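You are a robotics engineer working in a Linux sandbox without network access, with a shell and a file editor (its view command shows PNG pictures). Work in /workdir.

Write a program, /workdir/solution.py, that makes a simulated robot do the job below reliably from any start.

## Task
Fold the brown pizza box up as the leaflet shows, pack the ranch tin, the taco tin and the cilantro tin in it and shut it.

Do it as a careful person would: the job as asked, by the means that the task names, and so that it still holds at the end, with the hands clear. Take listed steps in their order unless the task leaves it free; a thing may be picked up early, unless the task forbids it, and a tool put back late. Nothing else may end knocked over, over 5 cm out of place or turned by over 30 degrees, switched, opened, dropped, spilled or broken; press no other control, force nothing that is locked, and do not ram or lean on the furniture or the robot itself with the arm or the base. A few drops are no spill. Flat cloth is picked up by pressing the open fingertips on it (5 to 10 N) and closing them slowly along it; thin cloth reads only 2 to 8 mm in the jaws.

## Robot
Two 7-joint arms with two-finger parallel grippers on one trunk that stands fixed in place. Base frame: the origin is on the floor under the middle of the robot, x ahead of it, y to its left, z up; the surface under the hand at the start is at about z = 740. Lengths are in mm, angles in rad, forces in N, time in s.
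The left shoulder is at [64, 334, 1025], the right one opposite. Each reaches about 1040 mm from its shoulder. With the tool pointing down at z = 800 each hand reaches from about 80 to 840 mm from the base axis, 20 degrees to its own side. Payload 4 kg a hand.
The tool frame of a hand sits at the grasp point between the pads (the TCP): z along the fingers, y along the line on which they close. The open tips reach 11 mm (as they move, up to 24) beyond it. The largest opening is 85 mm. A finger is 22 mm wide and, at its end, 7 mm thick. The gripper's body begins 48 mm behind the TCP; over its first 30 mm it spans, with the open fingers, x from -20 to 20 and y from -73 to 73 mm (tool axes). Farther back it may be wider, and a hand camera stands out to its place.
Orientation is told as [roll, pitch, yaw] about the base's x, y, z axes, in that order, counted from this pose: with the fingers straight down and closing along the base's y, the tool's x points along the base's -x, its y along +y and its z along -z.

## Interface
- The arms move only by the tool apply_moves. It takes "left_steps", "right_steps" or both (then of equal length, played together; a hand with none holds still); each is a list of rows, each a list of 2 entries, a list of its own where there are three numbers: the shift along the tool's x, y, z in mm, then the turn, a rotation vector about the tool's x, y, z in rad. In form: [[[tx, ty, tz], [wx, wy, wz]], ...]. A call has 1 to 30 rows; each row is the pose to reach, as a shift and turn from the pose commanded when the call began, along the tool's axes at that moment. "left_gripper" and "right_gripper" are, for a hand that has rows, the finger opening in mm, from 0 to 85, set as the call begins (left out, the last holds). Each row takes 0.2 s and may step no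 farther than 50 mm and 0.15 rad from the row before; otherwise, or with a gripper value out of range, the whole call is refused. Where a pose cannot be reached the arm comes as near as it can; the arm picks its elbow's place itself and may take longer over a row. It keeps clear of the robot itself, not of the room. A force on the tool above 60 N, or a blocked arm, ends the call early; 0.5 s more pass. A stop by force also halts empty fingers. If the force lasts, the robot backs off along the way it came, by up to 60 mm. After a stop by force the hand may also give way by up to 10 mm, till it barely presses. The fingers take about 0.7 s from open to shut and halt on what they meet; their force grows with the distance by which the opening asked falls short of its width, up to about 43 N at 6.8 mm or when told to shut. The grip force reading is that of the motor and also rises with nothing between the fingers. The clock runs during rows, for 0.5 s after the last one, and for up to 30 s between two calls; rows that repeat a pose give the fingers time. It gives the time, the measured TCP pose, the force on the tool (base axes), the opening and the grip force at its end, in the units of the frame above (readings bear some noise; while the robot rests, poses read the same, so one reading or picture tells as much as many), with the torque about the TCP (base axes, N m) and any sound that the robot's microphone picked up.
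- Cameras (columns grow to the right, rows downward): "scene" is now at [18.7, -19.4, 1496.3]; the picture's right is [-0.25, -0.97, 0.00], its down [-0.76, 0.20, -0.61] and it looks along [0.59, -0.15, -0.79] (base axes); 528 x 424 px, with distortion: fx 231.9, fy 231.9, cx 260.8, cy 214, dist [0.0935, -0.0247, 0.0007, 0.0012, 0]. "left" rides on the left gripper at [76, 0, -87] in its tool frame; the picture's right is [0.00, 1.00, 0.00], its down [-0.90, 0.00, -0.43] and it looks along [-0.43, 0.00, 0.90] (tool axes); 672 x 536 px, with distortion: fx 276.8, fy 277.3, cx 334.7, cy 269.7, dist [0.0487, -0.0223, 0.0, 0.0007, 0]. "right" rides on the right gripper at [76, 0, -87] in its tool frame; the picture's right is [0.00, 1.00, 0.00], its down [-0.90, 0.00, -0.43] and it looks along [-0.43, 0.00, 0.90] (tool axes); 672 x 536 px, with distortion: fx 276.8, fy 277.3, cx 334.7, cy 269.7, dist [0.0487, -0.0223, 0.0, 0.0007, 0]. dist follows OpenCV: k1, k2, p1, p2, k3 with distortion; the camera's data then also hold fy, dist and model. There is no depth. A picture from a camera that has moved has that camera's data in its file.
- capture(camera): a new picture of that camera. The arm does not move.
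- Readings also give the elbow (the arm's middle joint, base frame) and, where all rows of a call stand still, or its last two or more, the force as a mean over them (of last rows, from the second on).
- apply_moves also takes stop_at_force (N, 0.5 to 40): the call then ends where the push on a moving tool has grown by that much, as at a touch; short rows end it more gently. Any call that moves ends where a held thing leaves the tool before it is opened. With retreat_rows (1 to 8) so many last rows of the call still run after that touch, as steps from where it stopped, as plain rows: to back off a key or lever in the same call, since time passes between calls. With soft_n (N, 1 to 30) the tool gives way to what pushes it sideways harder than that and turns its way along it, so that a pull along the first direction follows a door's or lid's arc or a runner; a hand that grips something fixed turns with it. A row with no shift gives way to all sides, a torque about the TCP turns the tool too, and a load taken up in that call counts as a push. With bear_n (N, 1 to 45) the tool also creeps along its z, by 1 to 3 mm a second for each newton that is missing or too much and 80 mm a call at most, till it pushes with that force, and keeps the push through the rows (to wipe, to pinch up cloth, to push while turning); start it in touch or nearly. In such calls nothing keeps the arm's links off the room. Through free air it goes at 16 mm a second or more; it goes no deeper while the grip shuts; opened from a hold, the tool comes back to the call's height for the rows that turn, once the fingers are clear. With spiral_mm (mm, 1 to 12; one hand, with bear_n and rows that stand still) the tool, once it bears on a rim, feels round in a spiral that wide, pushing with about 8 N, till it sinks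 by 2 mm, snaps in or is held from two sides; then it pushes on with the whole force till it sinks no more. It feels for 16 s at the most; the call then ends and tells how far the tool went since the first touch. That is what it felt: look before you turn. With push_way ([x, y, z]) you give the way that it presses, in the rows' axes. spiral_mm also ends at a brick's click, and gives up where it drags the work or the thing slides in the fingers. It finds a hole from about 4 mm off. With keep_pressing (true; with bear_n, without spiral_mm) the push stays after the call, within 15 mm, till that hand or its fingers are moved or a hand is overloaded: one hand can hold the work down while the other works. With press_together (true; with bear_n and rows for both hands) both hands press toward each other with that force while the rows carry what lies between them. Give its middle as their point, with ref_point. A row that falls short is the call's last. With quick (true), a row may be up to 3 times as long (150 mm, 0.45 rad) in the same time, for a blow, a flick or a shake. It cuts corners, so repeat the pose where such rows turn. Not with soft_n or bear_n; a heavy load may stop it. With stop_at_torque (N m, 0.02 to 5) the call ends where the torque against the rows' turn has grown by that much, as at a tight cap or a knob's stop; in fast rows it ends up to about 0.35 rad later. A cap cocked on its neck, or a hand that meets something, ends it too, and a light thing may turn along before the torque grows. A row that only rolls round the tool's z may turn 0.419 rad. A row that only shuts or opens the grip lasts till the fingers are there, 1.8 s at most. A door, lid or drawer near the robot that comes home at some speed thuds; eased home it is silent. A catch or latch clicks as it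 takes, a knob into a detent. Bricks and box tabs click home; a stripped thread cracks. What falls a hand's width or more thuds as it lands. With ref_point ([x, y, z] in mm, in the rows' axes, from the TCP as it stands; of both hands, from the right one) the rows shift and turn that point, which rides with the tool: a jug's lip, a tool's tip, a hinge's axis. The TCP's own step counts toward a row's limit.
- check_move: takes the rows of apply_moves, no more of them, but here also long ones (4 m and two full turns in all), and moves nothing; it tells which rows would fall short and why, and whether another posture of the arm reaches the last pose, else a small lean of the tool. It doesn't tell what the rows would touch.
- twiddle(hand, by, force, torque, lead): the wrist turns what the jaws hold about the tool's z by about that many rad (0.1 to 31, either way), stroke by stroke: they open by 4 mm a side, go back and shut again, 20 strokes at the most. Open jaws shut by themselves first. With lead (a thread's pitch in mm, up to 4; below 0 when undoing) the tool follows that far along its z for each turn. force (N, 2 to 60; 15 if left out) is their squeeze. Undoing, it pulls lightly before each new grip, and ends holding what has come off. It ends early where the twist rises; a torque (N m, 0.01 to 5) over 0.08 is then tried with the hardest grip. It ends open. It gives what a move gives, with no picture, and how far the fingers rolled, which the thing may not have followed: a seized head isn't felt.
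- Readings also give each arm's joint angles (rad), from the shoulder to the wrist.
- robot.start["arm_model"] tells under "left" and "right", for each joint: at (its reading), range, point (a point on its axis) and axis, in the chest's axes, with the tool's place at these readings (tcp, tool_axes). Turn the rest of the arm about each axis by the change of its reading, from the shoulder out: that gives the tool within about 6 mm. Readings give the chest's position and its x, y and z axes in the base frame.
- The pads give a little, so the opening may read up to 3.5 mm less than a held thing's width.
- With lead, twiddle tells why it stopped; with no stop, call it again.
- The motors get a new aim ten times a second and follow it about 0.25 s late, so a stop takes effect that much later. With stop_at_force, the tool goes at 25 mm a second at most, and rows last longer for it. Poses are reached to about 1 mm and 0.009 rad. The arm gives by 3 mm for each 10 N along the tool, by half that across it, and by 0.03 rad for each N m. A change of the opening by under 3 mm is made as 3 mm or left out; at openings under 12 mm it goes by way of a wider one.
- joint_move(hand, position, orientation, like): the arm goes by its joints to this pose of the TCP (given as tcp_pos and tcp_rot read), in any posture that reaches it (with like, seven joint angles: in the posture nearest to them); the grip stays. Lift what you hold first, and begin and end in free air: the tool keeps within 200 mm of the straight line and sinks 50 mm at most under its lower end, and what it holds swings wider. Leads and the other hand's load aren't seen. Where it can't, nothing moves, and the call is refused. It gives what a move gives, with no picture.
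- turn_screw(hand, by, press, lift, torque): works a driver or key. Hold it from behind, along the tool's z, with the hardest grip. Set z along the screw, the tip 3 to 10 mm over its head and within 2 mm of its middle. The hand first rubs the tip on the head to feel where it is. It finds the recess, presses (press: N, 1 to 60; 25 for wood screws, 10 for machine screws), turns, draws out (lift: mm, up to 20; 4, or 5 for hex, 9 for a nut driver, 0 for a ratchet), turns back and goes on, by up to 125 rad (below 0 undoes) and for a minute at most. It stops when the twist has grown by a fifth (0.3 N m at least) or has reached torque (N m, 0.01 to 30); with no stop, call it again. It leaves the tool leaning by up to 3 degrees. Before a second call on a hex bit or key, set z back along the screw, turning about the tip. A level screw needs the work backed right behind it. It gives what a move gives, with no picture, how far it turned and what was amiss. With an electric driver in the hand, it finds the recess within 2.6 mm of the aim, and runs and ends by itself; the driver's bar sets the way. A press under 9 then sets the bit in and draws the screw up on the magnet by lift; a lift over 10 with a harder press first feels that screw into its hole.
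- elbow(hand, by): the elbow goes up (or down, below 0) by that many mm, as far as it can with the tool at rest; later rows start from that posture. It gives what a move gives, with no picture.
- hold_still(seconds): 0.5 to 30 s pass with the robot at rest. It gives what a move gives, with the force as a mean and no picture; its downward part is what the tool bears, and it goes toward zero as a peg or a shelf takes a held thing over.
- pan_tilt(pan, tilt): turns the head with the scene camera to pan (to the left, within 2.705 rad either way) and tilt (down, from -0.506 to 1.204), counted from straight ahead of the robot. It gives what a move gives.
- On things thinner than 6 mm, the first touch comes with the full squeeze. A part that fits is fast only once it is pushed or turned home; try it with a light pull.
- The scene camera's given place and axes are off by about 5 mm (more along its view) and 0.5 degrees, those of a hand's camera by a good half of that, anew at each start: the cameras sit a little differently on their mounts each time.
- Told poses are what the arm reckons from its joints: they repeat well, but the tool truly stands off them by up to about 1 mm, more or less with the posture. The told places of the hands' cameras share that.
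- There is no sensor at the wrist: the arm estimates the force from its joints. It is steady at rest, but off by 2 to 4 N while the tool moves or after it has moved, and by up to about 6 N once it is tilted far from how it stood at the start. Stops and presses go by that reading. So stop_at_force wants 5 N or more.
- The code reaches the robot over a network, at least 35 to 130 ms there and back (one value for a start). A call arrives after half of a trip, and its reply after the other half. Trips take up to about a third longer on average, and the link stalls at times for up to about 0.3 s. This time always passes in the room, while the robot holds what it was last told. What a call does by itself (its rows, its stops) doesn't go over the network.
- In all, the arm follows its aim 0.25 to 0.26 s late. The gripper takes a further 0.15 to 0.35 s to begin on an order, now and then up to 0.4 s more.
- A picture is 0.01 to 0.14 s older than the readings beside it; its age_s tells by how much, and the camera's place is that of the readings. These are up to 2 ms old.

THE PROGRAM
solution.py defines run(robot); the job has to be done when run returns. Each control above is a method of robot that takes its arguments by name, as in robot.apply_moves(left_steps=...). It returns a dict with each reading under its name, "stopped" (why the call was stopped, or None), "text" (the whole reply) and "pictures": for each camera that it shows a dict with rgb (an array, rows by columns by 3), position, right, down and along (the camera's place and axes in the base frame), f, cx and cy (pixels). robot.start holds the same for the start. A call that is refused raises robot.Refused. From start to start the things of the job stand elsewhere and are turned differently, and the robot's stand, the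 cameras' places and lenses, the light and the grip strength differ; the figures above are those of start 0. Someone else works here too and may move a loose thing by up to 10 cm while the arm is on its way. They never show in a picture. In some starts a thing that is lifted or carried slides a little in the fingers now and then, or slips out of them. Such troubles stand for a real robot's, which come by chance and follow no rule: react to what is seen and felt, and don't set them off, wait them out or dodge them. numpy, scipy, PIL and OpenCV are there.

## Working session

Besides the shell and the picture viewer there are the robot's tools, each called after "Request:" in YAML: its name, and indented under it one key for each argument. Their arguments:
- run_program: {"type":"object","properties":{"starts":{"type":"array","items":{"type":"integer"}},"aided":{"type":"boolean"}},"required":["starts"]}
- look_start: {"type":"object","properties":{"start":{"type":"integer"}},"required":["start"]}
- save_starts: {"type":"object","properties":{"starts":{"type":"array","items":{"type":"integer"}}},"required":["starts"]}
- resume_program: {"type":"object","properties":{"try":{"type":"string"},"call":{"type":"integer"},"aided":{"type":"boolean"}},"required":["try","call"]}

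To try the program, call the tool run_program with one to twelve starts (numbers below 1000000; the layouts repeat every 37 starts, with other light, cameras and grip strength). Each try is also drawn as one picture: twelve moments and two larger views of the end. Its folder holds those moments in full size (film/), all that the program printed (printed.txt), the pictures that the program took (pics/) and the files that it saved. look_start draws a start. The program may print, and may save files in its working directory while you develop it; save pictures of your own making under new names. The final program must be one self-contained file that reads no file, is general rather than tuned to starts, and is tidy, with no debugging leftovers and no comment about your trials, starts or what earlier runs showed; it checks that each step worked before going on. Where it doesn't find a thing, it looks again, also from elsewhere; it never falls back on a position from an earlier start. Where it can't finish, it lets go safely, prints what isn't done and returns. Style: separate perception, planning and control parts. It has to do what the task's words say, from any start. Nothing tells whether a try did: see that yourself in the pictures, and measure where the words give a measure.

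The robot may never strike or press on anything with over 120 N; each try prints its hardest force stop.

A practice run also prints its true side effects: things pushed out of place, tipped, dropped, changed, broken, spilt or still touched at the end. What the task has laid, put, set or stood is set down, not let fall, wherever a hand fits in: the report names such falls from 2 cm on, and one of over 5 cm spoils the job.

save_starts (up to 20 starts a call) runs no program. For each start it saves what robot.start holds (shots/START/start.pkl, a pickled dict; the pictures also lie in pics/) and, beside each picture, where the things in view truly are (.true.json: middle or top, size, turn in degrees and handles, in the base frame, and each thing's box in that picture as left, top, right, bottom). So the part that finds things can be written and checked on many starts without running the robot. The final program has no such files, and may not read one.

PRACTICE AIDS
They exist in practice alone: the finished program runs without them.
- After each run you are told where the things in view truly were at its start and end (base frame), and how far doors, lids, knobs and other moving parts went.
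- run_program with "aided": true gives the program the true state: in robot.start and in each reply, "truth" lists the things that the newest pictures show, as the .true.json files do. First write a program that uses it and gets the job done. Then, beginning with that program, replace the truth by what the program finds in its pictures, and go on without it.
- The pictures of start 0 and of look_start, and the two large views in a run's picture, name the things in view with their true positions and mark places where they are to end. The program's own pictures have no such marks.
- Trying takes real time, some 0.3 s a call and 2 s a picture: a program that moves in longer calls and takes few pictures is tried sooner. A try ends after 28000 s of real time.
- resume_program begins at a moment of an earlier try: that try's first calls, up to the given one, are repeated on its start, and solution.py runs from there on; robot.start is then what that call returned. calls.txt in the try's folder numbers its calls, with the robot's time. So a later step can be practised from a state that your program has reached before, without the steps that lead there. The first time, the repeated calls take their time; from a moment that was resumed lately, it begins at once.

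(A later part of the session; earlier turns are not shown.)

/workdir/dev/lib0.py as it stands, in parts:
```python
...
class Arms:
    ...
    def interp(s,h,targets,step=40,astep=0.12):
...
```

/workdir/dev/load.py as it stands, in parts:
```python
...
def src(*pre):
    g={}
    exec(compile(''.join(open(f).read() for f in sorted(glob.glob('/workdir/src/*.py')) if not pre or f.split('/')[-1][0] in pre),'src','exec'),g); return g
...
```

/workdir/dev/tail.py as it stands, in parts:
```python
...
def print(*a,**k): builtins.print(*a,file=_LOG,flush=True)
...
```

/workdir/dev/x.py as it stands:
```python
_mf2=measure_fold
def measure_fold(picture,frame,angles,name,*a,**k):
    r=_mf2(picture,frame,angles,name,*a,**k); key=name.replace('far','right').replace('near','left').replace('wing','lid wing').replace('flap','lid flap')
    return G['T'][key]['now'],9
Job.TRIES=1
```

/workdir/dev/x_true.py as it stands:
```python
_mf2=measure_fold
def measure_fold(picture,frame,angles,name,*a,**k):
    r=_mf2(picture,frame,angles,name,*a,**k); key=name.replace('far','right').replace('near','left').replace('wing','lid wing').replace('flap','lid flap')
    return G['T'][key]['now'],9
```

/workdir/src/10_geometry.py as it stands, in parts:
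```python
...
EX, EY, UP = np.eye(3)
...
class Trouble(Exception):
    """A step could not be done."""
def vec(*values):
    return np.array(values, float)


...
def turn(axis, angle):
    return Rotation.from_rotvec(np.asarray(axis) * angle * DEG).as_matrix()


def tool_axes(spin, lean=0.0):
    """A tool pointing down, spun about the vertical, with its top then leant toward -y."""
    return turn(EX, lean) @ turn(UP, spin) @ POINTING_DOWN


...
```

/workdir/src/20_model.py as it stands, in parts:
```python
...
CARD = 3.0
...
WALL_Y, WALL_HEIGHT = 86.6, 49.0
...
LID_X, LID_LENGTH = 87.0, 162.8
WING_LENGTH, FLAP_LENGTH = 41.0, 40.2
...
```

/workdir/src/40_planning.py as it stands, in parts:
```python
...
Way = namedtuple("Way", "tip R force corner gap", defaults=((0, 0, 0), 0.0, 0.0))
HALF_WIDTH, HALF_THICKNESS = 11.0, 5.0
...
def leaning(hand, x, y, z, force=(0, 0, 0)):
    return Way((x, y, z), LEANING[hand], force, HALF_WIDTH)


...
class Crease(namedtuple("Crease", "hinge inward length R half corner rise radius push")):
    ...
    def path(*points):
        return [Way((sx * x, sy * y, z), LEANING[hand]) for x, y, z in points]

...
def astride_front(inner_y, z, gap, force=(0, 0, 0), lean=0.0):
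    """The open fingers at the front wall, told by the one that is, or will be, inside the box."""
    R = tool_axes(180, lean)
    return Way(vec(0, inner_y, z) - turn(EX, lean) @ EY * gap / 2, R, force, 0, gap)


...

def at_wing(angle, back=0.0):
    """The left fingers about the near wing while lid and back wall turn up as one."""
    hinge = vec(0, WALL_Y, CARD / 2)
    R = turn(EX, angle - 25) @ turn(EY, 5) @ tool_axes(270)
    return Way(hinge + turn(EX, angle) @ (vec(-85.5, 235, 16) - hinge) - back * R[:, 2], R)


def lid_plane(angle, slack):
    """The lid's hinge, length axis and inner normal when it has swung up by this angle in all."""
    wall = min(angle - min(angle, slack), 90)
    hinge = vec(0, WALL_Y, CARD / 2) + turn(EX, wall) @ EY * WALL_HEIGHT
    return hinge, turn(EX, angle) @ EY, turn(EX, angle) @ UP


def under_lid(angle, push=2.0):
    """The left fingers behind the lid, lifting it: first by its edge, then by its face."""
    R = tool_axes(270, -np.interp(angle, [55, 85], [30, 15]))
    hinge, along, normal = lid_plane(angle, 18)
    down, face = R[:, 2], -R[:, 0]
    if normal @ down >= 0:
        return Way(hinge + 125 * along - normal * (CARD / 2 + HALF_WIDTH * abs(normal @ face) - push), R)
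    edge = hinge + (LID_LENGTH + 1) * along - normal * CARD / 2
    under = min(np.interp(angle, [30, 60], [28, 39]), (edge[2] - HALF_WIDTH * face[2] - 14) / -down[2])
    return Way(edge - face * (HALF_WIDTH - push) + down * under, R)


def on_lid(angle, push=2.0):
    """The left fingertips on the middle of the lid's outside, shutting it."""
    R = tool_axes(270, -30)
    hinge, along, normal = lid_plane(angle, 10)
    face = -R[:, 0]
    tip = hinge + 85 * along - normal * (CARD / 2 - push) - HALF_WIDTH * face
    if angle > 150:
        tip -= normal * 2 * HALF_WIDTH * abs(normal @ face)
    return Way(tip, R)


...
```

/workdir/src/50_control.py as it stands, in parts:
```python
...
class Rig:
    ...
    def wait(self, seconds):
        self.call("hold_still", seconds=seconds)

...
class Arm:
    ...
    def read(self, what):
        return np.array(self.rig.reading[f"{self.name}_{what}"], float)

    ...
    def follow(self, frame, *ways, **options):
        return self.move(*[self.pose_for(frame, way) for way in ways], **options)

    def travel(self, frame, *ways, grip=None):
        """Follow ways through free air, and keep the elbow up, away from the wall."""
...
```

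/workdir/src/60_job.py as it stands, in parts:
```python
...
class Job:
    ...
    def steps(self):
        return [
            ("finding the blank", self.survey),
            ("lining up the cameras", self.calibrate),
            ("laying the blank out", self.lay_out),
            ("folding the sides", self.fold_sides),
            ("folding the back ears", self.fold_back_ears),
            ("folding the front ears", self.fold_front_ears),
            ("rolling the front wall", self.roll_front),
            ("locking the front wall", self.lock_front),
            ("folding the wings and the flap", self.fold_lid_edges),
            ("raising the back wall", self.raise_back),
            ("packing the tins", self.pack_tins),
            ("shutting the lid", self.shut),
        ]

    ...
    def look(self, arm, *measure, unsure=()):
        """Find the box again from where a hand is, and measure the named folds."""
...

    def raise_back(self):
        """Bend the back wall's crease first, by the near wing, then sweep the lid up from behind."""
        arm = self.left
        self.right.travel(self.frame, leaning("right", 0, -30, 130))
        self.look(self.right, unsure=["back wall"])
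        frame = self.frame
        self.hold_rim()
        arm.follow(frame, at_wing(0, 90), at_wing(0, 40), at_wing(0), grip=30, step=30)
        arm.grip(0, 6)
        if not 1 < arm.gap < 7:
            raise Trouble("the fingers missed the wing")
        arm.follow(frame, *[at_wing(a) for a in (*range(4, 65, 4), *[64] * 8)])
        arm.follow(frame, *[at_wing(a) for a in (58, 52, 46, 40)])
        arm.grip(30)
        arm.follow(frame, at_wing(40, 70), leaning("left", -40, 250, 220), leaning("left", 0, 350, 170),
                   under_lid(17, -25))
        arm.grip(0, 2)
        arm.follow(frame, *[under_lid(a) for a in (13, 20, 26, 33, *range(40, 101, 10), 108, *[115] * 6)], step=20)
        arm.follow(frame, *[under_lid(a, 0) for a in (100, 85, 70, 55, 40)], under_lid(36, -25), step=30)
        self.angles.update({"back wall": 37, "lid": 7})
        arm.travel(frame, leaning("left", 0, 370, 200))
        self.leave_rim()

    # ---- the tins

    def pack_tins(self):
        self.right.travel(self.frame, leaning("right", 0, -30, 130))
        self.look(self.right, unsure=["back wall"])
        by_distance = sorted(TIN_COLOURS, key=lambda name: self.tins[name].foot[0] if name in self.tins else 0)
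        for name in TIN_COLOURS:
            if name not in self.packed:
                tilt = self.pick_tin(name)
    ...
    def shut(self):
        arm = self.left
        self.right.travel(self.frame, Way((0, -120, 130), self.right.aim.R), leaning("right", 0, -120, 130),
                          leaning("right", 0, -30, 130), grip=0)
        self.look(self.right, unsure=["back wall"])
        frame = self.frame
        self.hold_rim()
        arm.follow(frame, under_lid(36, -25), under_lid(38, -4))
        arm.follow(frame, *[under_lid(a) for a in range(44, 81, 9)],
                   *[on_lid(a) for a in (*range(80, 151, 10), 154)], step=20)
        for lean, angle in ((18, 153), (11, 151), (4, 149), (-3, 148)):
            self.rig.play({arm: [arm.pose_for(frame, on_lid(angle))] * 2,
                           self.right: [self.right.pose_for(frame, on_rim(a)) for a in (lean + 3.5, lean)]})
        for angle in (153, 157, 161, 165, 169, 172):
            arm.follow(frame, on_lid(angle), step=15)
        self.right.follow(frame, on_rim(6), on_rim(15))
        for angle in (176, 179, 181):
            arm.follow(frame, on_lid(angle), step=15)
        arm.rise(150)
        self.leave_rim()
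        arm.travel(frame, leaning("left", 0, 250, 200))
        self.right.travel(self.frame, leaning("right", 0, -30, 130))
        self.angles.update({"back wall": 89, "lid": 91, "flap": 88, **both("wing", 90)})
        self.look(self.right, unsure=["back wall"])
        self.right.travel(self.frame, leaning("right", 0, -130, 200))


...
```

```bash
cd /workdir && ./L | cut -c1-170 | grep -v capture | head -150
```

```text
/workdir/runs/060_start5
== 6 rolling the front wall call 111
112 217.3 travel<roll_front R[-0. -199.8 120. ] F[1 1 -1] g0 Nfe=93 Ffe=95 Nbe=98 Fbe=97 box(593.8,-38.8,-1.0)
113 220.3 __init__<roll_front L[0.5 13. 5. ] F[3 -6 31] g0 Ns=90 Fs=92
114 221.1 brace<__init__ L[0.5 13. 5. ] F[1 0 32] g0
115 221.9 brace<roll_front L[0.5 13. 4.9] F[3 5 28] g0
116 224.1 raise_edge<roll_front R[-1.4 -196.2 -0.1] F[1 -7 1] g0
117 226.1 push_along<raise_edge R[-1.5 -195.2 -0. ] F[2 -14 0] g0
118 229.5 push_along<raise_edge R[-1.5 -183.6 34.8] F[1 -10 2] g0 fw=2 top=24 in=15
119 231.1 raise_edge<roll_front R[0.7 -207.2 10. ] F[1 -1 0] g0 fw=0 top=7 in=0
120 235.7 roll_front R[-0.3 -111.4 87.9] F[1 0 1] g0 fw=54 top=43 in=8
121 236.4 brace<roll_front L[0.2 13. 5. ] F[1 2 31] g0
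122 240.0 roll_front R[1.7 -70.1 33.9] F[0 -4 8] g45 fw=91 top=82 in=36
123 241.4 roll_front R[1.6 -72.1 22.9] F[1 -1 4] g35 Nfe=91 Ffe=92 top=98 in=38
124 243.3 roll_front R[1.4 -75.6 8.8] F[0 0 1] g26 in=59 STOP stopped in row 4 (right hand): the held thing left the tool; the commanded pose is now the measured one
125 244.1 roll_front L[0.5 13.1 5.3] F[3 2 28] g0 R[1.6 -75.6 8.7] F[-1 0 5] g26
126 246.1 roll_front R[1.5 -84.2 9.8] F[-1 -5 4] g9 Ffe=90 top=70 in=110
127 247.2 roll_front R[1.5 -84.3 9.8] F[1 -2 -2] g9 Nfe=90
128 249.6 release<roll_front L[-0.3 14.6 91. ] F[-2 0 0] g0
129 251.2 travel<roll_front L[-0.4 229.6 133.7] F[-1 -2 -1] g0
130 252.2 roll_front R[-6.7 -107. 9.7] F[0 0 -1] g9 box(582.8,-60.6,-0.1)
131 254.4 roll_front R[1.1 -83. 101.6] F[0 0 -1] g60 top=74 in=104
== 7 locking the front wall call 131
132 258.3 travel<lock_front R[1.7 -19. 133.5] F[0 -1 0] g0
    fit (584.5,-59.8,0.1) err(1.3,0.8,0.1) q0.77 s74
134 261.9 lock_front R[1. -87.6 113.7] F[0 0 -2] g0 top=86 in=93 heard: click, click
== 8 folding the wings and the flap call 134
135 262.9 travel<fold_lid_edges L[-0.9 229. 163.1] F[-3 -2 0] g0
136 263.8 travel<fold_lid_edges elbow L[-0.6 229.5 162.7] F[-3 -2 0] g0 q[0.3 0.6 0.3 1.4 -0.5 1.1 -1.4] left hand out of reach, approached as far as the arm can: row 1
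    fit (584.3,-60.3,0.3) err(1.6,0.0,0.3) q0.73 s22
    far wing=0 (4.9) true 0.2
    near wing=6 (2.9) true 0.4
    flap=6 (7.5) true 0.2
138 266.5 travel<fold_lid_edges L[0. 328.5 124.1] F[-1 -1 0] g0
139 268.9 travel<fold_lid_edges R[1.6 205.1 133.1] F[-1 -1 -1] g0
140 271.3 __init__<fold_lid_edges R[1.5 204.9 5.3] F[3 4 28] g0
141 272.1 brace<__init__ R[1.5 205. 5.2] F[1 1 28] g0
142 272.9 brace<fold_lid_edges R[1.5 204.9 5.2] F[-6 1 26] g0
143 274.2 travel<fold_lid_edges L[132.7 309.7 114.2] F[-1 0 0] g0
144 276.6 raise_edge<fold_lid_edges L[132.3 229.1 2.7] F[5 0 3] g0
145 278.6 push_along<raise_edge L[131.1 229. 2.9] F[15 0 6] g0
146 281.4 push_along<raise_edge L[121.3 229.6 25.3] F[12 1 2] g0 Fw=34
147 282.4 push_along<raise_edge L[117.7 229.8 29.6] F[11 1 3] g0 Fw=43
148 284.7 raise_edge<fold_lid_edges L[143.7 229.5 13.3] F[-1 -1 1] g0 Fw=17
149 289.3 fold_lid_edges L[60.5 229.8 12.2] F[3 -2 4] g0 Fw=166
150 293.9 wait<fold_lid_edges hold_still L[59.9 229.8 11.7] F[3 -2 3] g0 R[0.2 204.6 5.1] F[-7 0 26] g0
151 296.7 fold_lid_edges L[131.9 309.4 113.2] F[-1 -1 0] g0 Fw=97
152 297.5 brace<fold_lid_edges R[0.3 204.6 5.1] F[6 -1 29] g0
153 300.1 travel<fold_lid_edges L[-131.7 309.9 113.3] F[-1 -1 0] g0
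154 302.5 raise_edge<fold_lid_edges L[-136. 229.8 1.2] F[-11 -2 1] g0
155 304.5 push_along<raise_edge L[-134.3 231.2 2.7] F[-15 -2 1] g0
156 307.3 push_along<raise_edge L[-121.9 231.6 30.9] F[-12 -2 4] g0 Nw=44
157 308.9 raise_edge<fold_lid_edges L[-147.1 227.2 12.2] F[-1 -1 0] g0 Nw=18
158 313.5 fold_lid_edges L[-64.5 229.3 11.6] F[-4 -1 3] g0 Nw=166
159 318.1 wait<fold_lid_edges hold_still L[-64.3 229.3 11.5] F[-3 -1 3] g0 R[2. 205.1 5.4] F[8 -1 28] g0
160 320.9 fold_lid_edges L[-135.1 309.8 113.5] F[-1 -1 0] g0 Nw=97
161 321.7 brace<fold_lid_edges R[1.9 205. 5.3] F[3 -5 25] g0
162 323.8 travel<fold_lid_edges L[-1. 320.1 110.3] F[-1 0 0] g0
163 325.0 travel<fold_lid_edges elbow L[-0.8 320.2 110.6] F[-2 -1 0] g0 q[0.3 0.7 0.2 1.5 -0.1 1. -1.6] left hand out of reach, approached as far as the arm can: row 1
164 327.2 raise_edge<fold_lid_edges L[-1.6 349.8 0.3] F[0 7 4] g0
165 329.2 push_along<raise_edge L[-1.7 349.7 0.5] F[0 16 3] g0
166 332.0 push_along<raise_edge L[-2.1 339.3 27.1] F[-4 13 5] g0 flap=41
167 333.6 raise_edge<fold_lid_edges L[-0.7 362.3 9.3] F[-1 -1 -1] g0 flap=16
168 337.2 fold_lid_edges L[0.3 299.9 27.4] F[-1 4 2] g0 flap=111
169 340.8 wait<fold_lid_edges hold_still L[0.2 299.5 27.3] F[0 4 1] g0 R[1.6 204.4 5.3] F[2 -6 25] g0
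170 343.4 fold_lid_edges L[0.6 320.6 109.6] F[-2 0 -1] g0 flap=62
171 344.6 travel<fold_lid_edges L[0.6 328.9 121.8] F[0 0 0] g0
172 346.4 release<fold_lid_edges R[1.1 204.6 115.8] F[1 -1 0] g0
173 348.4 travel<fold_lid_edges R[1.3 -49. 133.9] F[0 0 1] g0
174 350.4 travel<fold_lid_edges L[1.1 230. 162. ] F[-1 -1 -1] g0
    fit (583.8,-61.0,0.1) err(1.9,0.1,0.4) q0.72 s23
    far wing=94 (6.9) true 96.9
    near wing=114 (4.9) true 96.6
    flap=62 (5.4) true 62.5
== 9 raising the back wall call 175
176 352.2 travel<raise_back R[1.7 -19.2 134.1] F[1 0 1] g0
    fit (583.0,-60.8,-0.5) err(1.1,0.3,-0.2) q0.86 s60
178 355.0 hold_rim<raise_back R[0.8 -88.4 50.6] F[5 -1 14] g0
179 358.0 raise_back L[-84.9 236.4 16.5] F[-1 0 -1] g30
180 360.4 grip<raise_back L[-84.8 235.8 16. ] F[-1 0 0] g3 Nw=94 box(582.1,-61.1,-1.0)
181 365.8 raise_back L[-84.9 141. 142.6] F[-1 5 0] g3 bw=61 lid=3
182 367.2 raise_back L[-83.8 192.2 109.1] F[0 1 1] g3 bw=40 lid=1
183 369.0 grip<raise_back L[-85. 191.3 109.4] F[-1 1 -1] g30 bw=18 lid=-1
184 372.7 raise_back L[0.8 310.9 5.7] F[-1 -1 1] g30
185 374.1 grip<raise_back L[0.1 310.5 5.9] F[0 -2 0] g0
186 380.3 raise_back L[0.5 41.8 167.5] F[-1 0 0] g0 bw=91 lid=23
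187 383.3 raise_back L[0.3 282.9 67.5] F[-2 -1 0] g0 lid=7
188 385.4 travel<raise_back L[0.4 359.4 201.5] F[-1 -1 0] g0 bw=37
189 387.6 leave_rim<raise_back R[0.7 -87.2 133.3] F[1 0 -1] g0 box(581.8,-60.1,-1.6)
== 10 packing the tins call 189
190 388.6 travel<pack_tins R[1.2 -19.3 133.8] F[1 0 -1] g0
    fit (583.1,-59.9,-1.4) err(1.4,0.2,0.0) q0.83 s57
192 395.3 travel<pick_tin R[175.6 -276.3 98.1] F[-1 1 -1] g74
193 397.1 travel<pick_tin R[201.2 -310.6 67.9] F[0 0 0] g74
194 398.4 travel<pick_tin elbow R[201.1 -310.1 67.6] F[1 -1 -1] g74 q[-0. 1.2 -0.2 0.7 0.4 1.3 1.8] right hand out of reach, approached as far as the arm can: row 1
    tin ranch h8.0 [ 767. -412.  748.] like 0.97 ([766.0, -413.0, 758.0], 0)
196 400.3 travel<pick_tin R[190.7 -339.5 68. ] F[1 0 -1] g74
    tin ranch h8.0 [ 767.6 -412.3  748. ] like 0.97 ([766.0, -413.0, 758.0], 0)
198 401.8 pick_tin<pack_tins R[194.8 -347.1 26.8] F[-1 1 10] g75
199 404.2 grip<pick_tin R[196.9 -348.7 18.5] F[1 2 7] g51
200 405.3 pick_tin<pack_tins R[194.8 -348.5 48.6] F[0 1 -1] g51
201 409.5 place_tin<pack_tins R[50.9 -14.4 71.7] F[1 0 0] g51
203 410.8 place_tin<pack_tins R[49.8 -13.9 19.7] F[1 0 1] g51
204 412.0 place_tin<pack_tins R[51.1 -13.6 19.7] F[0 0 1] g51 STOP stopped in row 3 (right hand): the force on the tool changed by as much as was asked; the commanded pos
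205 414.0 grip<place_tin R[50.7 -13.7 21.8] F[0 0 0] g61
206 415.2 rise<place_tin R[50.8 -13.9 110.6] F[1 -1 -1] g61
208 418.9 travel<pick_tin R[140. -380. 68.3] F[1 1 0] g74 ELB-397
    tin taco h8.0 [ 721.8 -467.5  748. ] like 0.94 ([720.0, -467.0, 758.0], 0)
210 420.4 travel<pick_tin R[145.7 -397.4 68. ] F[1 1 0] g74 ELB-406
    tin taco h8.0 [ 722.  -467.1  748. ] like 0.95 ([720.0, -467.0, 758.0], 0)
212 422.1 pick_tin<pack_tins R[148.8 -403.7 18.5] F[1 0 0] g74 ELB-412
213 424.3 grip<pick_tin R[149.1 -404.5 13.2] F[1 0 1] g52 ELB-412
214 425.5 pick_tin<pack_tins R[149.1 -404.7 48.4] F[1 1 0] g52 ELB-411
215 430.0 place_tin<pack_tins R[0.6 23.3 71.1] F[2 -1 -2] g52
217 431.3 place_tin<pack_tins R[0.8 23.2 18.9] F[1 0 0] g52
218 433.3 place_tin<pack_tins R[0.4 23.3 8.4] F[2 1 0] g52 STOP stopped in row 6 (right hand): the force on the tool changed by as much as was asked; the commanded pose n
219 435.1 grip<place_tin R[0.1 23.3 10.4] F[2 1 0] g61
220 436.5 rise<place_tin R[0.4 23.7 110. ] F[1 0 0] g61
222 440.1 travel<pick_tin R[61.1 -421.8 67.3] F[1 1 -1] g74 ELB-420
    tin cilantro h8.0 [ 634.4 -491.3  748. ] like 0.97 ([633.0, -491.0, 758.0], 0)
224 441.7 pick_tin<pack_tins R[64.2 -429.8 17.5] F[1 0 0] g74 ELB-427
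225 443.9 grip<pick_tin R[64.5 -430.6 12.3] F[1 0 0] g52 ELB-427
226 444.9 pick_tin<pack_tins R[64.3 -430.6 46.9] F[1 0 0] g52 ELB-426
227 449.1 place_tin<pack_tins R[-46.4 -14. 71.4] F[2 -1 0] g51
229 450.6 place_tin<pack_tins R[-46.8 -14. 18.6] F[1 1 0] g51
230 451.9 place_tin<pack_tins R[-46.3 -14.1 13.4] F[2 1 1] g51 STOP stopped in row 4 (right hand): the force on the tool changed by as much as was asked; the commanded po
231 453.7 grip<place_tin R[-46.7 -14.2 15.5] F[2 1 0] g61
232 455.3 rise<place_tin R[-47.1 -14.5 110.4] F[1 0 -1] g61
== 11 shutting the lid call 233
234 462.0 travel<shut R[-0.4 -112.4 131.4] F[1 0 -1] g0
235 466.0 travel<shut R[-0.7 -19.2 132.1] F[0 -1 1] g0
236 467.2 travel<shut elbow R[-0.6 -19.2 133. ] F[0 0 1] g0 q[0.5 0.7 0.3 1.4 -0.5 1.1 -1.6] right hand out of reach, approached as far as the arm can: row 1
    fit (583.3,-59.7,-1.3) err(1.6,0.4,0.1) q0.83 s54
238 470.0 hold_rim<shut R[-0.7 -87.5 50.8] F[4 -1 17] g0
239 471.7 shut L[-0.3 259.8 84.2] F[-1 -1 0] g0
240 476.9 shut L[-0.4 19.8 84.6] F[0 1 3] g0 bw=91 lid=63
241 477.9 shut L[-0.6 20.9 85.9] F[-1 0 3] g0 R[-0.8 -88. 50.7] F[3 -3 16] g0 lid=62 flap=70
242 478.9 shut L[-0.6 22.3 87.5] F[-1 0 2] g0 R[-0.9 -87.7 50.9] F[2 -3 16] g0 flap=79
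243 479.9 shut L[-0.8 22.6 89.6] F[-2 0 1] g0 R[-1.1 -87.5 51.4] F[3 -4 17] g0 lid=59 flap=88
244 480.9 shut L[-0.3 23.5 90.8] F[-2 0 1] g0 R[-1. -87.4 51.9] F[3 -5 18] g0 top=88 in=91 bw=89 flap=96
245 481.7 shut L[0.2 20.9 86.6] F[-2 1 3] g0 bw=91 lid=61 flap=98
246 482.5 shut L[0.4 19.4 83.3] F[-1 1 4] g0 lid=64
247 483.2 shut L[0.3 17.4 78.7] F[-1 1 4] g0 lid=69 flap=100
248 484.0 shut L[0.5 16.5 76. ] F[-2 3 6] g0 lid=71
249 484.8 shut L[0.4 16.1 74.1] F[-3 4 9] g0 lid=74
250 485.7 shut L[0.6 14.8 70.2] F[-3 5 8] g0 top=90 in=89 lid=77
251 487.1 shut R[-1. -88. 50.9] F[1 -2 17] g0 lid=80 flap=97
252 487.9 shut L[0.7 13.1 64. ] F[-1 2 6] g0 lid=83
253 488.7 shut L[1. 12.9 62.8] F[-2 4 10] g0
254 489.5 shut L[-0.2 10.6 55.2] F[-1 0 2] g0 lid=93 flap=88
```

View /workdir/runs/060_start5/film.png

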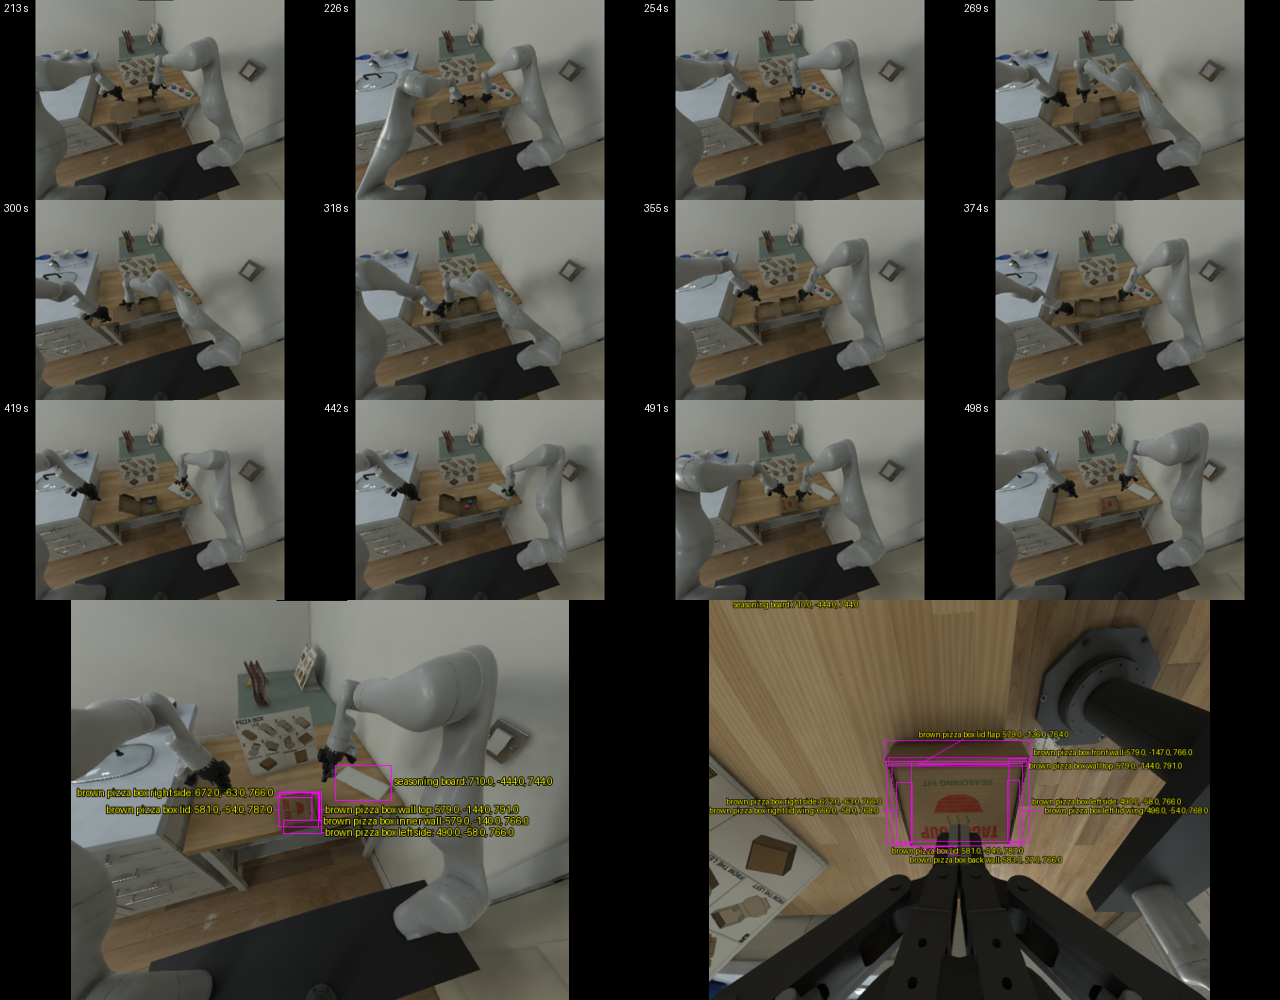

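```bash
cd /workdir && tail -8 runs/060_start5/log.txt | cut -c1-170; ls runs/060_start5/pics | tr '\n' ' '
```

```text
257 494.4 travel<shut L[-0.5 238.6 203.4] F[-2 -2 0] g0
258 495.4 travel<shut R[-0.2 -19.8 132.6] F[1 -1 0] g0
259 0.0 look<look capture
    fit (582.1,-58.7,-3.4) err(0.4,1.2,-1.9) q0.84 s38
260 497.5 travel<shut R[-0. -118.3 202.4] F[1 1 0] g0
261 498.4 travel<shut elbow R[0. -118.2 202.6] F[1 0 0] g0 q[0.3 0.6 0.3 1.4 -0.5 1.2 -1.5] right hand out of reach, approached as far as the arm can: row 1
The box is folded, packed and shut.
END Ns=90 Fs=91 Nfe=90 Ffe=90 Nbe=94 Fbe=95 fw=89 top=90 in=89 bw=88 lid=94 Nw=94 Fw=97 flap=86
139_right.json 139_right.png 164_right.json 164_right.png 168_left.json 168_left.png 211_left.json 211_left.png 213_right.json 213_right.png 229_right.json 229_right.png 234_right.json 234_right.png 236_right.json 236_right.png 241_right.json 241_right.png 246_right.json 246_right.png 249_right.json 249_right.png 251_right.json 251_right.png 256_right.json 256_right.png 261_right.json 261_right.png 263_right.json 263_right.png 269_right.json 269_right.png 274_right.json 274_right.png 279_right.json 279_right.png 302_right.json 302_right.png 
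```

```bash
cd /workdir && python3 - <<'E'
import sys; sys.path.insert(0,'dev')
from load import *
g=src()
import glob
best=None
for p in sorted(glob.glob('runs/052_start*/pics/*.png')+glob.glob('runs/00*/pics/*.png')): 
    pass
print(sorted(glob.glob('runs/00[0-4]*/pics/*.png'))[:30]); print(glob.glob('/tmp/*.png')[:60])
E
```

```text
['runs/003_start0/pics/000_left.png', 'runs/003_start0/pics/000_right.png', 'runs/003_start0/pics/000_scene.png', 'runs/003_start0/pics/002_left.png', 'runs/003_start0/pics/004_left.png', 'runs/003_start0/pics/007_left.png', 'runs/003_start0/pics/009_left.png', 'runs/003_start0/pics/012_left.png', 'runs/003_start0/pics/014_left.png', 'runs/003_start0/pics/017_scene.png', 'runs/003_start0/pics/018_left.png', 'runs/004_start18/pics/000_left.png', 'runs/004_start18/pics/000_right.png', 'runs/004_start18/pics/000_scene.png', 'runs/004_start18/pics/008_right.png', 'runs/004_start18/pics/015_right.png', 'runs/004_start18/pics/019_right.png', 'runs/004_start18/pics/023_right.png']
[]
```

```bash
cd /workdir && python3 - <<'E'
import cv2,numpy as np
ims=[cv2.resize(cv2.imread(f'runs/003_start0/pics/{n}_left.png'),(448,357)) for n in ('002','004','007','009','012','014')]
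cv2.imwrite('pics/sheet.png',np.vstack([np.hstack(ims[:3]),np.hstack(ims[3:])]))
E
```

```text
(no output)
```

View /workdir/pics/sheet.png

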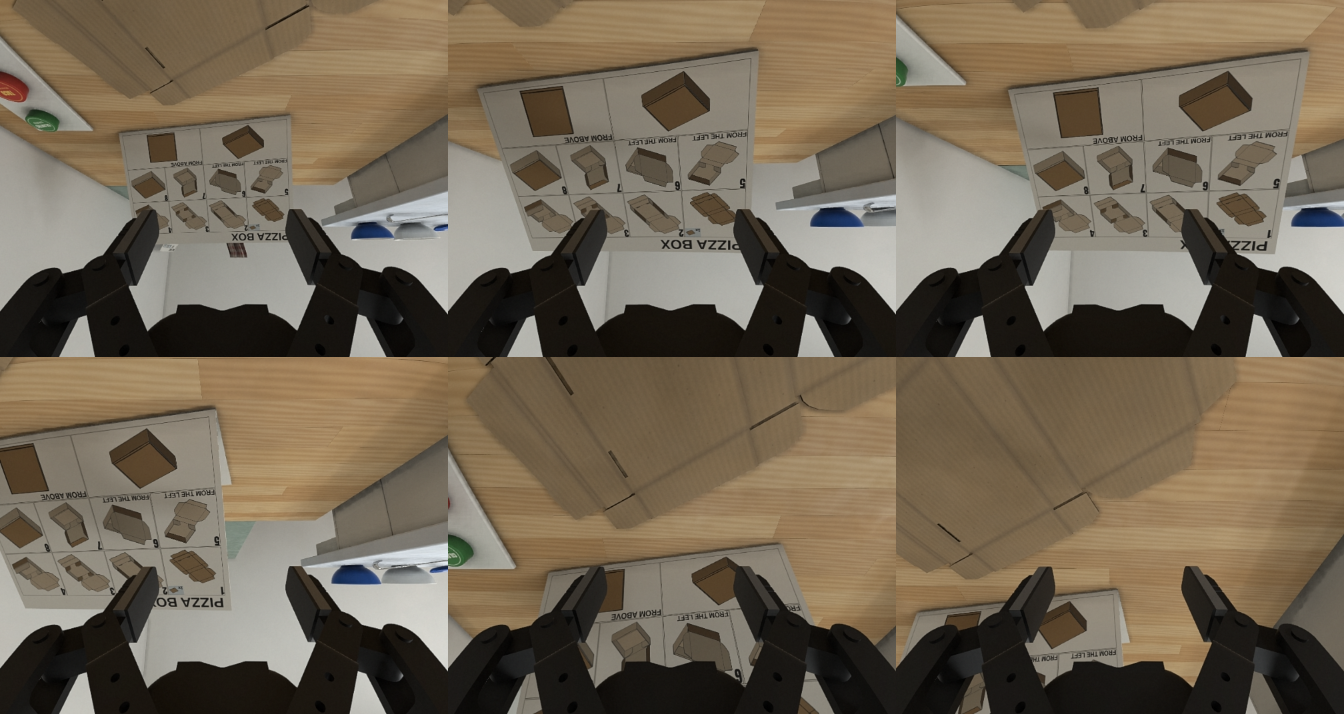

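```bash
cd /workdir && python3 - <<'E'
import cv2,numpy as np
im=cv2.imread('runs/003_start0/pics/009_left.png')[70:390,0:370][::-1,::-1]
im=cv2.resize(np.clip(im*1.5,0,255).astype(np.uint8),None,fx=3,fy=3,interpolation=cv2.INTER_CUBIC)
cv2.imwrite('pics/sheet.png',im)
E
```

```text
(no output)
```

View /workdir/pics/sheet.png

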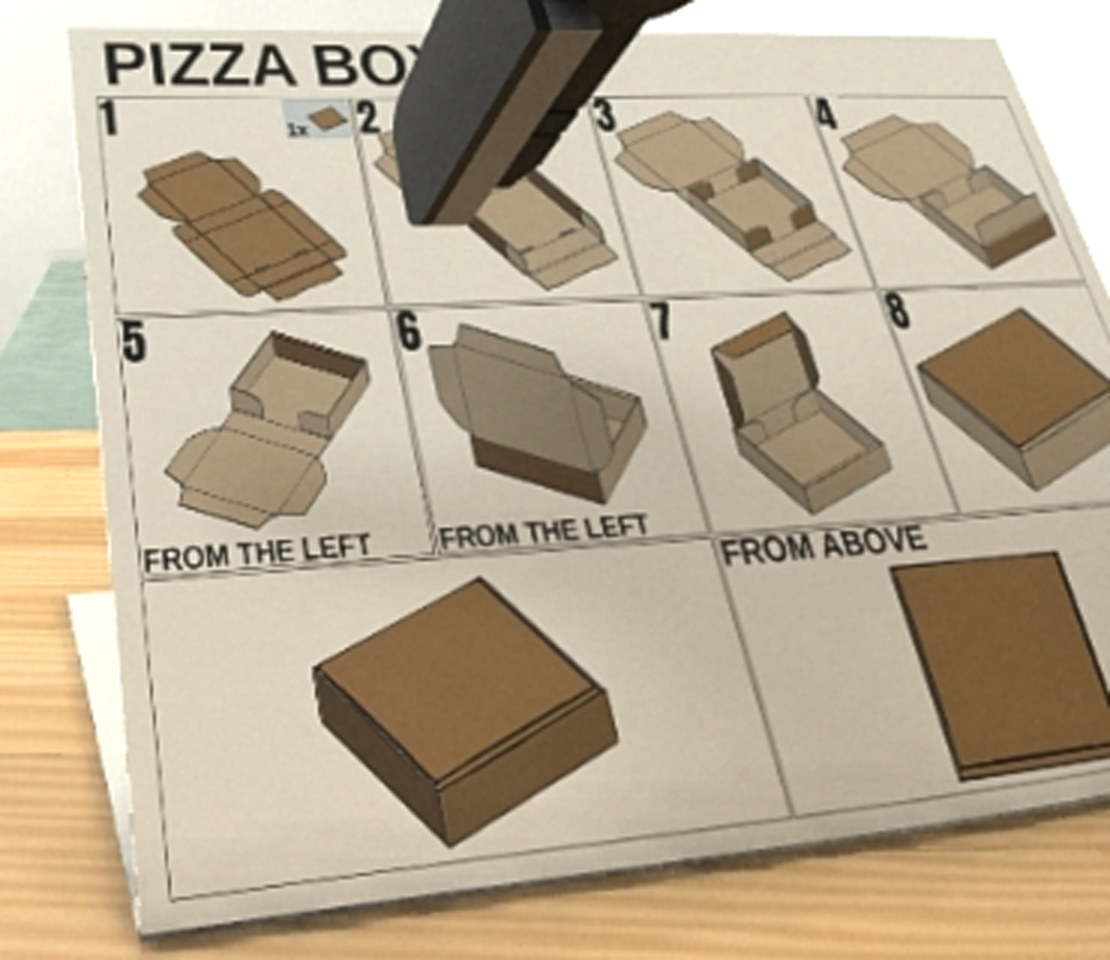

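```bash
cd /workdir && cp -r src dev/src_060 && python3 - <<'E'
p='src/40_planning.py'; s=open(p).read()
a=s.index('def at_wing'); b=s.index('def lid_plane')
s=s[:a]+'''def pinching_front(tilt=0.0, press=0.0):
    """The right fingers shut on the front wall, with the box tipped up on its front edge."""
    way, pivot, R = astride_front(-78.2, 9, 10, (0, 0, press)), vec(0, -WALL_Y - CARD / 2, 0), turn(EX, tilt)
    return way._replace(tip=pivot + R @ (way.tip - pivot), R=R @ way.R)


'''+s[b:]
a=s.index('def under_lid'); b=s.index('def on_lid')
s=s[:a]+'''def under_lid(angle, length, push=2.0):
    """The left fingers behind a lid of this length, lifting it: first by its edge, then by its face.

    They slide up along the edge as they go, which spares the lid's own crease.
    """
    R = tool_axes(270, -30)
    hinge, along, normal = lid_plane(angle, min(18, angle / 2))
    down, face = R[:, 2], -R[:, 0]
    if normal @ down >= 0:
        on_face = hinge + (length - np.interp(angle, [60, 90], [25, 38])) * along
        return Way(on_face - normal * (CARD / 2 - push) - HALF_WIDTH * face, R)
    edge = hinge + length * along - normal * CARD / 2
    under = min(np.interp(angle, [18, 55], [50, 25]), (edge[2] - HALF_WIDTH * face[2] - 8) / -down[2])
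    return Way(edge - face * (HALF_WIDTH - push) + down * under, R)


def lay_back_path():
    """From behind the raised lid over its edge, and down with it onto the table."""
    R, hinge = tool_axes(270, -5), vec(0, WALL_Y, CARD)
    arc = [Way(hinge + turn(EX, angle) @ EY * 195, R, corner=HALF_WIDTH) for angle in (56, 46, 36, 26, 17, 9, 3)]
    return [Way((0, 320, 215), R), Way((0, 200, 215), R), *arc, arc[-1]._replace(tip=hinge + 195 * EY, force=5 * UP)]


'''+s[b:]
open(p,'w').write(s)
p='src/60_job.py'; s=open(p).read()
a=s.index('    def raise_back(self)'); b=s.index('    # ---- the tins')
s=s[:a]+'''    def pinch_front(self):
        arm = self.right
        arm.travel(self.frame, leaning("right", 0, -30, 130), grip=0)
        self.look(arm, unsure=["back wall"])
        arm.travel(self.frame, astride_front(-65, 100, 36), grip=36)
        arm.follow(self.frame, astride_front(-65, 60, 36), astride_front(-65, 18, 36), step=25)
        arm.follow(self.frame, *[pinching_front()] * 6, grip=0)
        if not 6 < arm.gap < 12:
            raise Trouble("the fingers missed the front wall")

    def unpinch_front(self):
        self.right.follow(self.frame, *[astride_front(-65, 12, 36)] * 5, astride_front(-65, 100, 36), grip=36)

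    def swing_lid_up(self, length):
        """Tip the box so that the left fingers get under the lid, and sweep the lid upright."""
        arm, frame = self.left, self.frame
        arm.travel(frame, leaning("left", 0, 370, 150), under_lid(30, length, -45), grip=0)
        self.right.follow(frame, *[pinching_front(tilt, 4) for tilt in (0, 3, 6, 9, 11)])
        arm.follow(frame, under_lid(19, length, -35), under_lid(19, length, -2), step=20)
        self.right.follow(frame, *[pinching_front(tilt, 8) for tilt in (8, 5, 2, 0)])
        arm.follow(frame, *[under_lid(a, length) for a in (*range(22, 60, 5), *range(65, 101, 10), *[108] * 6)], step=20)
        arm.follow(frame, *[under_lid(a, length, 0) for a in (95, 80, 65, 50, 40)], under_lid(36, length, -25), step=30)
        self.angles.update({"back wall": 37, "lid": 7})

    def raise_back(self):
        self.pinch_front()
        self.swing_lid_up(LID_LENGTH + FLAP_LENGTH)
        self.left.follow(self.frame, *lay_back_path(), step=30)
        self.rig.wait(3)
        self.left.travel(self.frame, leaning("left", 0, 260, 160))
        self.angles.update({"back wall": 8, "lid": 0})
        self.unpinch_front()

    def raise_lid(self):
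        self.pinch_front()
        self.swing_lid_up(LID_LENGTH + 1)
        self.left.travel(self.frame, leaning("left", 0, 370, 200))
        self.unpinch_front()

'''+s[b:]
s=s.replace('''            ("folding the wings and the flap", self.fold_lid_edges),
            ("raising the back wall", self.raise_back),
''','''            ("raising the back wall", self.raise_back),
            ("folding the wings and the flap", self.fold_lid_edges),
            ("raising the lid", self.raise_lid),
''')
s=s.replace("under_lid(36, -25), under_lid(38, -4)","under_lid(36, LID_LENGTH, -25), under_lid(38, LID_LENGTH, -4)").replace("[under_lid(a) for a in range(44","[under_lid(a, LID_LENGTH) for a in range(44")
open(p,'w').write(s)
E
cp dev/x_true.py dev/x.py; echo "Job.TRIES=1; FINE=('swing_lid_up',)" >> dev/x.py; X=dev/x.py ./build dev 8 8 runs/060_start5/state_8_134.json
```

```text
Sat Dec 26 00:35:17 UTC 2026
```

Request:
resume_program:
  try: "060_start5"
  call: 134
  aided: true

```text
start 5: the program ran to its end; ended at 335 s after 68 calls; force stops 0; side effects: none; picture: runs/061_start5/film.png
truly, at the start (base frame, mm): brown pizza box middle [653.0, -82.0, 741.0], turned 0.0 degrees; ranch tin middle [778.0, -385.0, 758.0], turned 121.0 degrees; brown pizza box inside top [653.0, -81.0, 743.0], turned 0.0 degrees; taco tin middle [715.0, -451.0, 758.0], turned 128.0 degrees; cilantro tin middle [633.0, -491.0, 758.0], turned 135.0 degrees; seasoning board middle [710.0, -444.0, 744.0], turned 126.0 degrees; brown pizza box left back ear middle [537.0, 28.0, 741.0], turned to 0.0 degrees (shut 90.0, open 0.0); brown pizza box left lid wing middle [546.0, 138.0, 741.0], turned to 0.0 degrees (shut 90.0, open 0.0); brown pizza box back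 wall middle [653.0, 29.0, 741.0], turned to -0.0 degrees (shut 90.0, open 0.0); brown pizza box left side middle [537.0, -83.0, 741.0], turned to 0.0 degrees (shut 90.0, open 0.0); brown pizza box lid middle [652.0, 135.0, 741.0], turned to 0.0 degrees (shut 90.0, open 0.0); brown pizza box lid flap middle [652.0, 236.0, 741.0], turned to 0.0 degrees (shut 90.0, open 0.0); brown pizza box inner wall middle [654.0, -249.0, 741.0], turned to 0.0 degrees (shut 90.0, open 0.0); brown pizza box right back ear middle [769.0, 29.0, 741.0], turned to 0.0 degrees (shut 90.0, open 0.0); brown pizza box right lid wing middle [758.0, 138.0, 741.0], turned to 0.0 degrees (shut 90.0, open 0.0); brown pizza box left front ear middle [538.0, -195.0, 741.0], turned to -0.0 degrees (shut 90.0, open 0.0)
truly, at the end (base frame, mm): brown pizza box middle [581.0, -61.0, 741.0], turned 0.0 degrees; ranch tin middle [778.0, -385.0, 758.0], turned 121.0 degrees; brown pizza box inside top [581.0, -60.0, 743.0], turned 0.0 degrees; taco tin middle [715.0, -451.0, 758.0], turned 128.0 degrees; cilantro tin middle [633.0, -491.0, 758.0], turned 135.0 degrees; brown pizza box wall top middle [581.0, -145.0, 791.0], turned to 85.8 degrees (shut 90.0, open 0.0); brown pizza box inner wall middle [581.0, -141.0, 767.0], turned to 93.4 degrees (shut 90.0, open 0.0); brown pizza box front wall middle [581.0, -148.0, 766.0], turned to 89.4 degrees (shut 90.0, open 0.0); brown pizza box right side middle [672.0, -61.0, 766.0], turned to 91.4 degrees (shut 90.0, open 0.0); brown pizza box left side middle [490.0, -61.0, 766.0], turned to 90.1 degrees (shut 90.0, open 0.0); brown pizza box lid middle [582.0, 156.0, 742.0], turned to -0.1 degrees (shut 90.0, open 0.0); brown pizza box lid flap middle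 [582.0, 258.0, 742.0], turned to 0.4 degrees (shut 90.0, open 0.0); brown pizza box right back ear middle [645.0, 19.0, 765.0], turned to 96.6 degrees (shut 90.0, open 0.0); brown pizza box left back ear middle [517.0, 18.0, 766.0], turned to 97.9 degrees (shut 90.0, open 0.0); brown pizza box right lid wing middle [688.0, 159.0, 742.0], turned to 0.2 degrees (shut 90.0, open 0.0); brown pizza box left lid wing middle [476.0, 159.0, 742.0], turned to 0.4 degrees (shut 90.0, open 0.0)
truly, parts that move: brown pizza box left back ear turns from 90 (shut) to 0 (open) degrees: 0 at the start, 0 to 98.1 on the way, 97.9 at the end; brown pizza box left lid wing turns from 90 (shut) to 0 (open) degrees: 0 at the start, 0 to 0.4 on the way, 0.4 at the end; brown pizza box back wall turns from 90 (shut) to 0 (open) degrees: -0 at the start, -0.2 to 0.3 on the way, -0.1 at the end; brown pizza box left side turns from 90 (shut) to 0 (open) degrees: 0 at the start, 0 to 90.3 on the way, 90.1 at the end; brown pizza box lid turns from 90 (shut) to 0 (open) degrees: 0 at the start, -7 to 0.2 on the way, -0.1 at the end; brown pizza box lid flap turns from 90 (shut) to 0 (open) degrees: 0 at the start, -0.3 to 0.4 on the way, 0.4 at the end; brown pizza box inner wall turns from 90 (shut) to 0 (open) degrees: 0 at the start, 0 to 109.8 on the way, 93.4 at the end; brown pizza box right back ear turns from 90 (shut) to 0 (open) degrees: 0 at the start, 0 to 96.7 on the way, 96.6 at the end
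```

```bash
cd /workdir && ./L | cut -c1-170 | grep -v capture | sed 's/swing_lid_up<raise_back//' | head -120
```

```text
/workdir/runs/061_start5
== 8 raising the back wall call 134
135 263.9 travel<pinch_front R[1.5 -19.5 132.8] F[1 0 0] g0 Ns=90 Fs=92 Nfe=90 Ffe=90 Nbe=98 Fbe=97 fw=89 top=86 in=93 box(582.8,-60.4,-0.1)
    fit (584.0,-59.8,0.0) err(1.3,0.6,0.1) q0.86 s60
137 268.6 travel<pinch_front R[1.2 -82.9 100.6] F[1 0 0] g36
138 270.0 pinch_front<raise_back R[1.3 -82.8 18.8] F[1 -1 0] g36
139 271.8 pinch_front<raise_back R[1.2 -82.6 9.7] F[1 0 -1] g9
140 273.6 travel<swing_lid_up L[0.1 338. 51.5] F[-1 0 -1] g0
141 274.4  R[0.7 -83.1 9.4] F[2 1 1] g9
142 275.2  R[0.5 -83.8 9.8] F[2 0 4] g9
143 276.0  R[0.2 -84.5 9.8] F[2 0 3] g9
144 276.8  R[0.5 -84.9 9.8] F[2 1 3] g9
145 277.5  R[0.3 -85.4 9.8] F[1 1 6] g9 lid=-3
146 278.4  L[-0.2 339.5 36.9] F[-1 -1 1] g0 lid=-4
147 279.9  L[-0.8 341.2 23.1] F[-1 0 0] g0
148 280.7  L[0.1 342.1 10.2] F[-1 -2 1] g0 lid=-7
149 281.5  L[-0.3 328.8 18.2] F[-1 0 0] g0
150 282.3  L[-0.6 314.1 26.4] F[-2 -1 0] g0
151 283.1  R[-0.1 -85.2 9.7] F[2 1 6] g9 lid=-4
152 284.1  R[-0.5 -84.5 9.7] F[1 0 9] g9
153 284.9  R[-0.3 -84.4 9.6] F[0 0 7] g9 lid=-1
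154 285.8  R[-0.7 -83.9 9.5] F[0 0 5] g9
155 286.6  L[-1.3 307.2 40.6] F[-1 -1 0] g0
156 287.3  L[-0.7 304.5 51.3] F[-1 1 0] g0
157 288.1  L[-0.5 301.4 62.8] F[-1 -1 -1] g0
158 288.9  L[-0.8 297.9 72.5] F[-2 -1 0] g0
159 289.7  L[-0.5 294.3 83.4] F[-2 -1 0] g0
160 290.5  L[-0.2 289.8 92.9] F[-2 -1 0] g0
161 291.3  L[-0.7 285.2 103.4] F[-1 -1 0] g0
162 292.1  L[-0.6 279.6 113.4] F[-1 -1 0] g0
163 292.9  L[-0.9 274.6 123.4] F[-1 0 -1] g0
164 293.8  L[-0.5 268.2 133.3] F[-1 -1 1] g0
165 294.6  L[-0.7 261.6 143.1] F[-2 -1 0] g0
166 295.6  L[-0.4 254.5 152.3] F[-2 0 1] g0
167 296.4  L[-0.6 248.3 161.4] F[-1 0 0] g0
168 297.1  L[-0.8 239.2 169.5] F[0 0 0] g0
169 297.9  L[-0.4 232.3 176.8] F[-2 0 0] g0
170 298.7  L[-0.4 217.6 185.3] F[-2 -1 0] g0
171 299.5  L[-0.5 203.2 192.6] F[-2 -1 0] g0
172 300.3  L[-0.5 185.6 198.6] F[0 -1 0] g0
173 301.1  L[-0.4 167. 203.7] F[-1 0 0] g0
174 301.9  L[-0.1 148.6 206.5] F[-1 0 1] g0
175 302.7  L[-0.2 129. 209. ] F[-2 0 0] g0
176 303.5  L[-0.7 110.9 208.9] F[-2 0 0] g0
177 304.3  L[-0.2 92.1 209.9] F[-2 0 0] g0
178 305.1  L[-0.5 76.3 207.6] F[-2 0 0] g0
179 305.9  L[-0.4 60.1 204.8] F[-1 0 0] g0
180 306.6  L[-0.7 44.1 203.2] F[-1 -1 0] g0
181 307.4  L[-1.1 44.1 203.1] F[-1 -1 0] g0
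182 308.2  L[-1.1 44.1 203.1] F[-1 0 0] g0
183 309.0  L[-1.1 44.1 203.1] F[-1 -1 0] g0
184 309.8  L[-1.1 44.1 203.1] F[-1 0 0] g0
185 310.6  L[-1.1 44.1 203.1] F[-2 -1 0] g0
186 311.4  L[-1.3 68.9 206.6] F[-1 0 0] g0
187 312.9  L[-0.4 94.8 208.5] F[-1 -1 0] g0
188 313.7  L[-0.7 121.5 207.3] F[-1 -2 -1] g0
189 314.5  L[-0.4 149.4 206. ] F[-1 -2 0] g0
190 315.3  L[-0.5 177.5 198.6] F[-1 0 -1] g0
191 316.8  L[0.2 205.4 191.8] F[-2 -1 -1] g0
192 317.8  L[-0.3 221.5 179. ] F[-1 -1 0] g0
193 318.6  L[-0.1 237.7 166. ] F[-1 -1 0] g0
194 319.4  L[-0.2 254.4 153.4] F[-2 -1 0] g0
195 320.3  L[-0.6 267.4 133.9] F[-2 -1 0] g0
196 321.1  L[0.2 280. 114.9] F[-2 -1 -1] g0
197 321.9  L[-0.5 294.7 99.9] F[-1 -1 1] g0
198 322.7  L[-0.5 309.6 85.8] F[-1 -1 -1] g0
199 327.7 raise_back L[-2.1 270.7 3.8] F[-2 -1 3] g0
200 331.3 wait<raise_back hold_still L[-1.7 271.2 3.8] F[-2 -1 3] g0 R[-1.5 -83.7 6.5] F[1 0 6] g9
201 332.7 travel<raise_back L[-0.1 249.4 165.3] F[-1 -1 0] g0
202 335.0 unpinch_front<raise_back R[1.2 -82.7 101.8] F[1 0 0] g36
The box is folded, packed and shut.
END Ns=90 Fs=91 Nfe=90 Ffe=90 Nbe=98 Fbe=97 fw=89 top=86 in=93 bw=-0 lid=-0 Nw=0 Fw=0 flap=0
```

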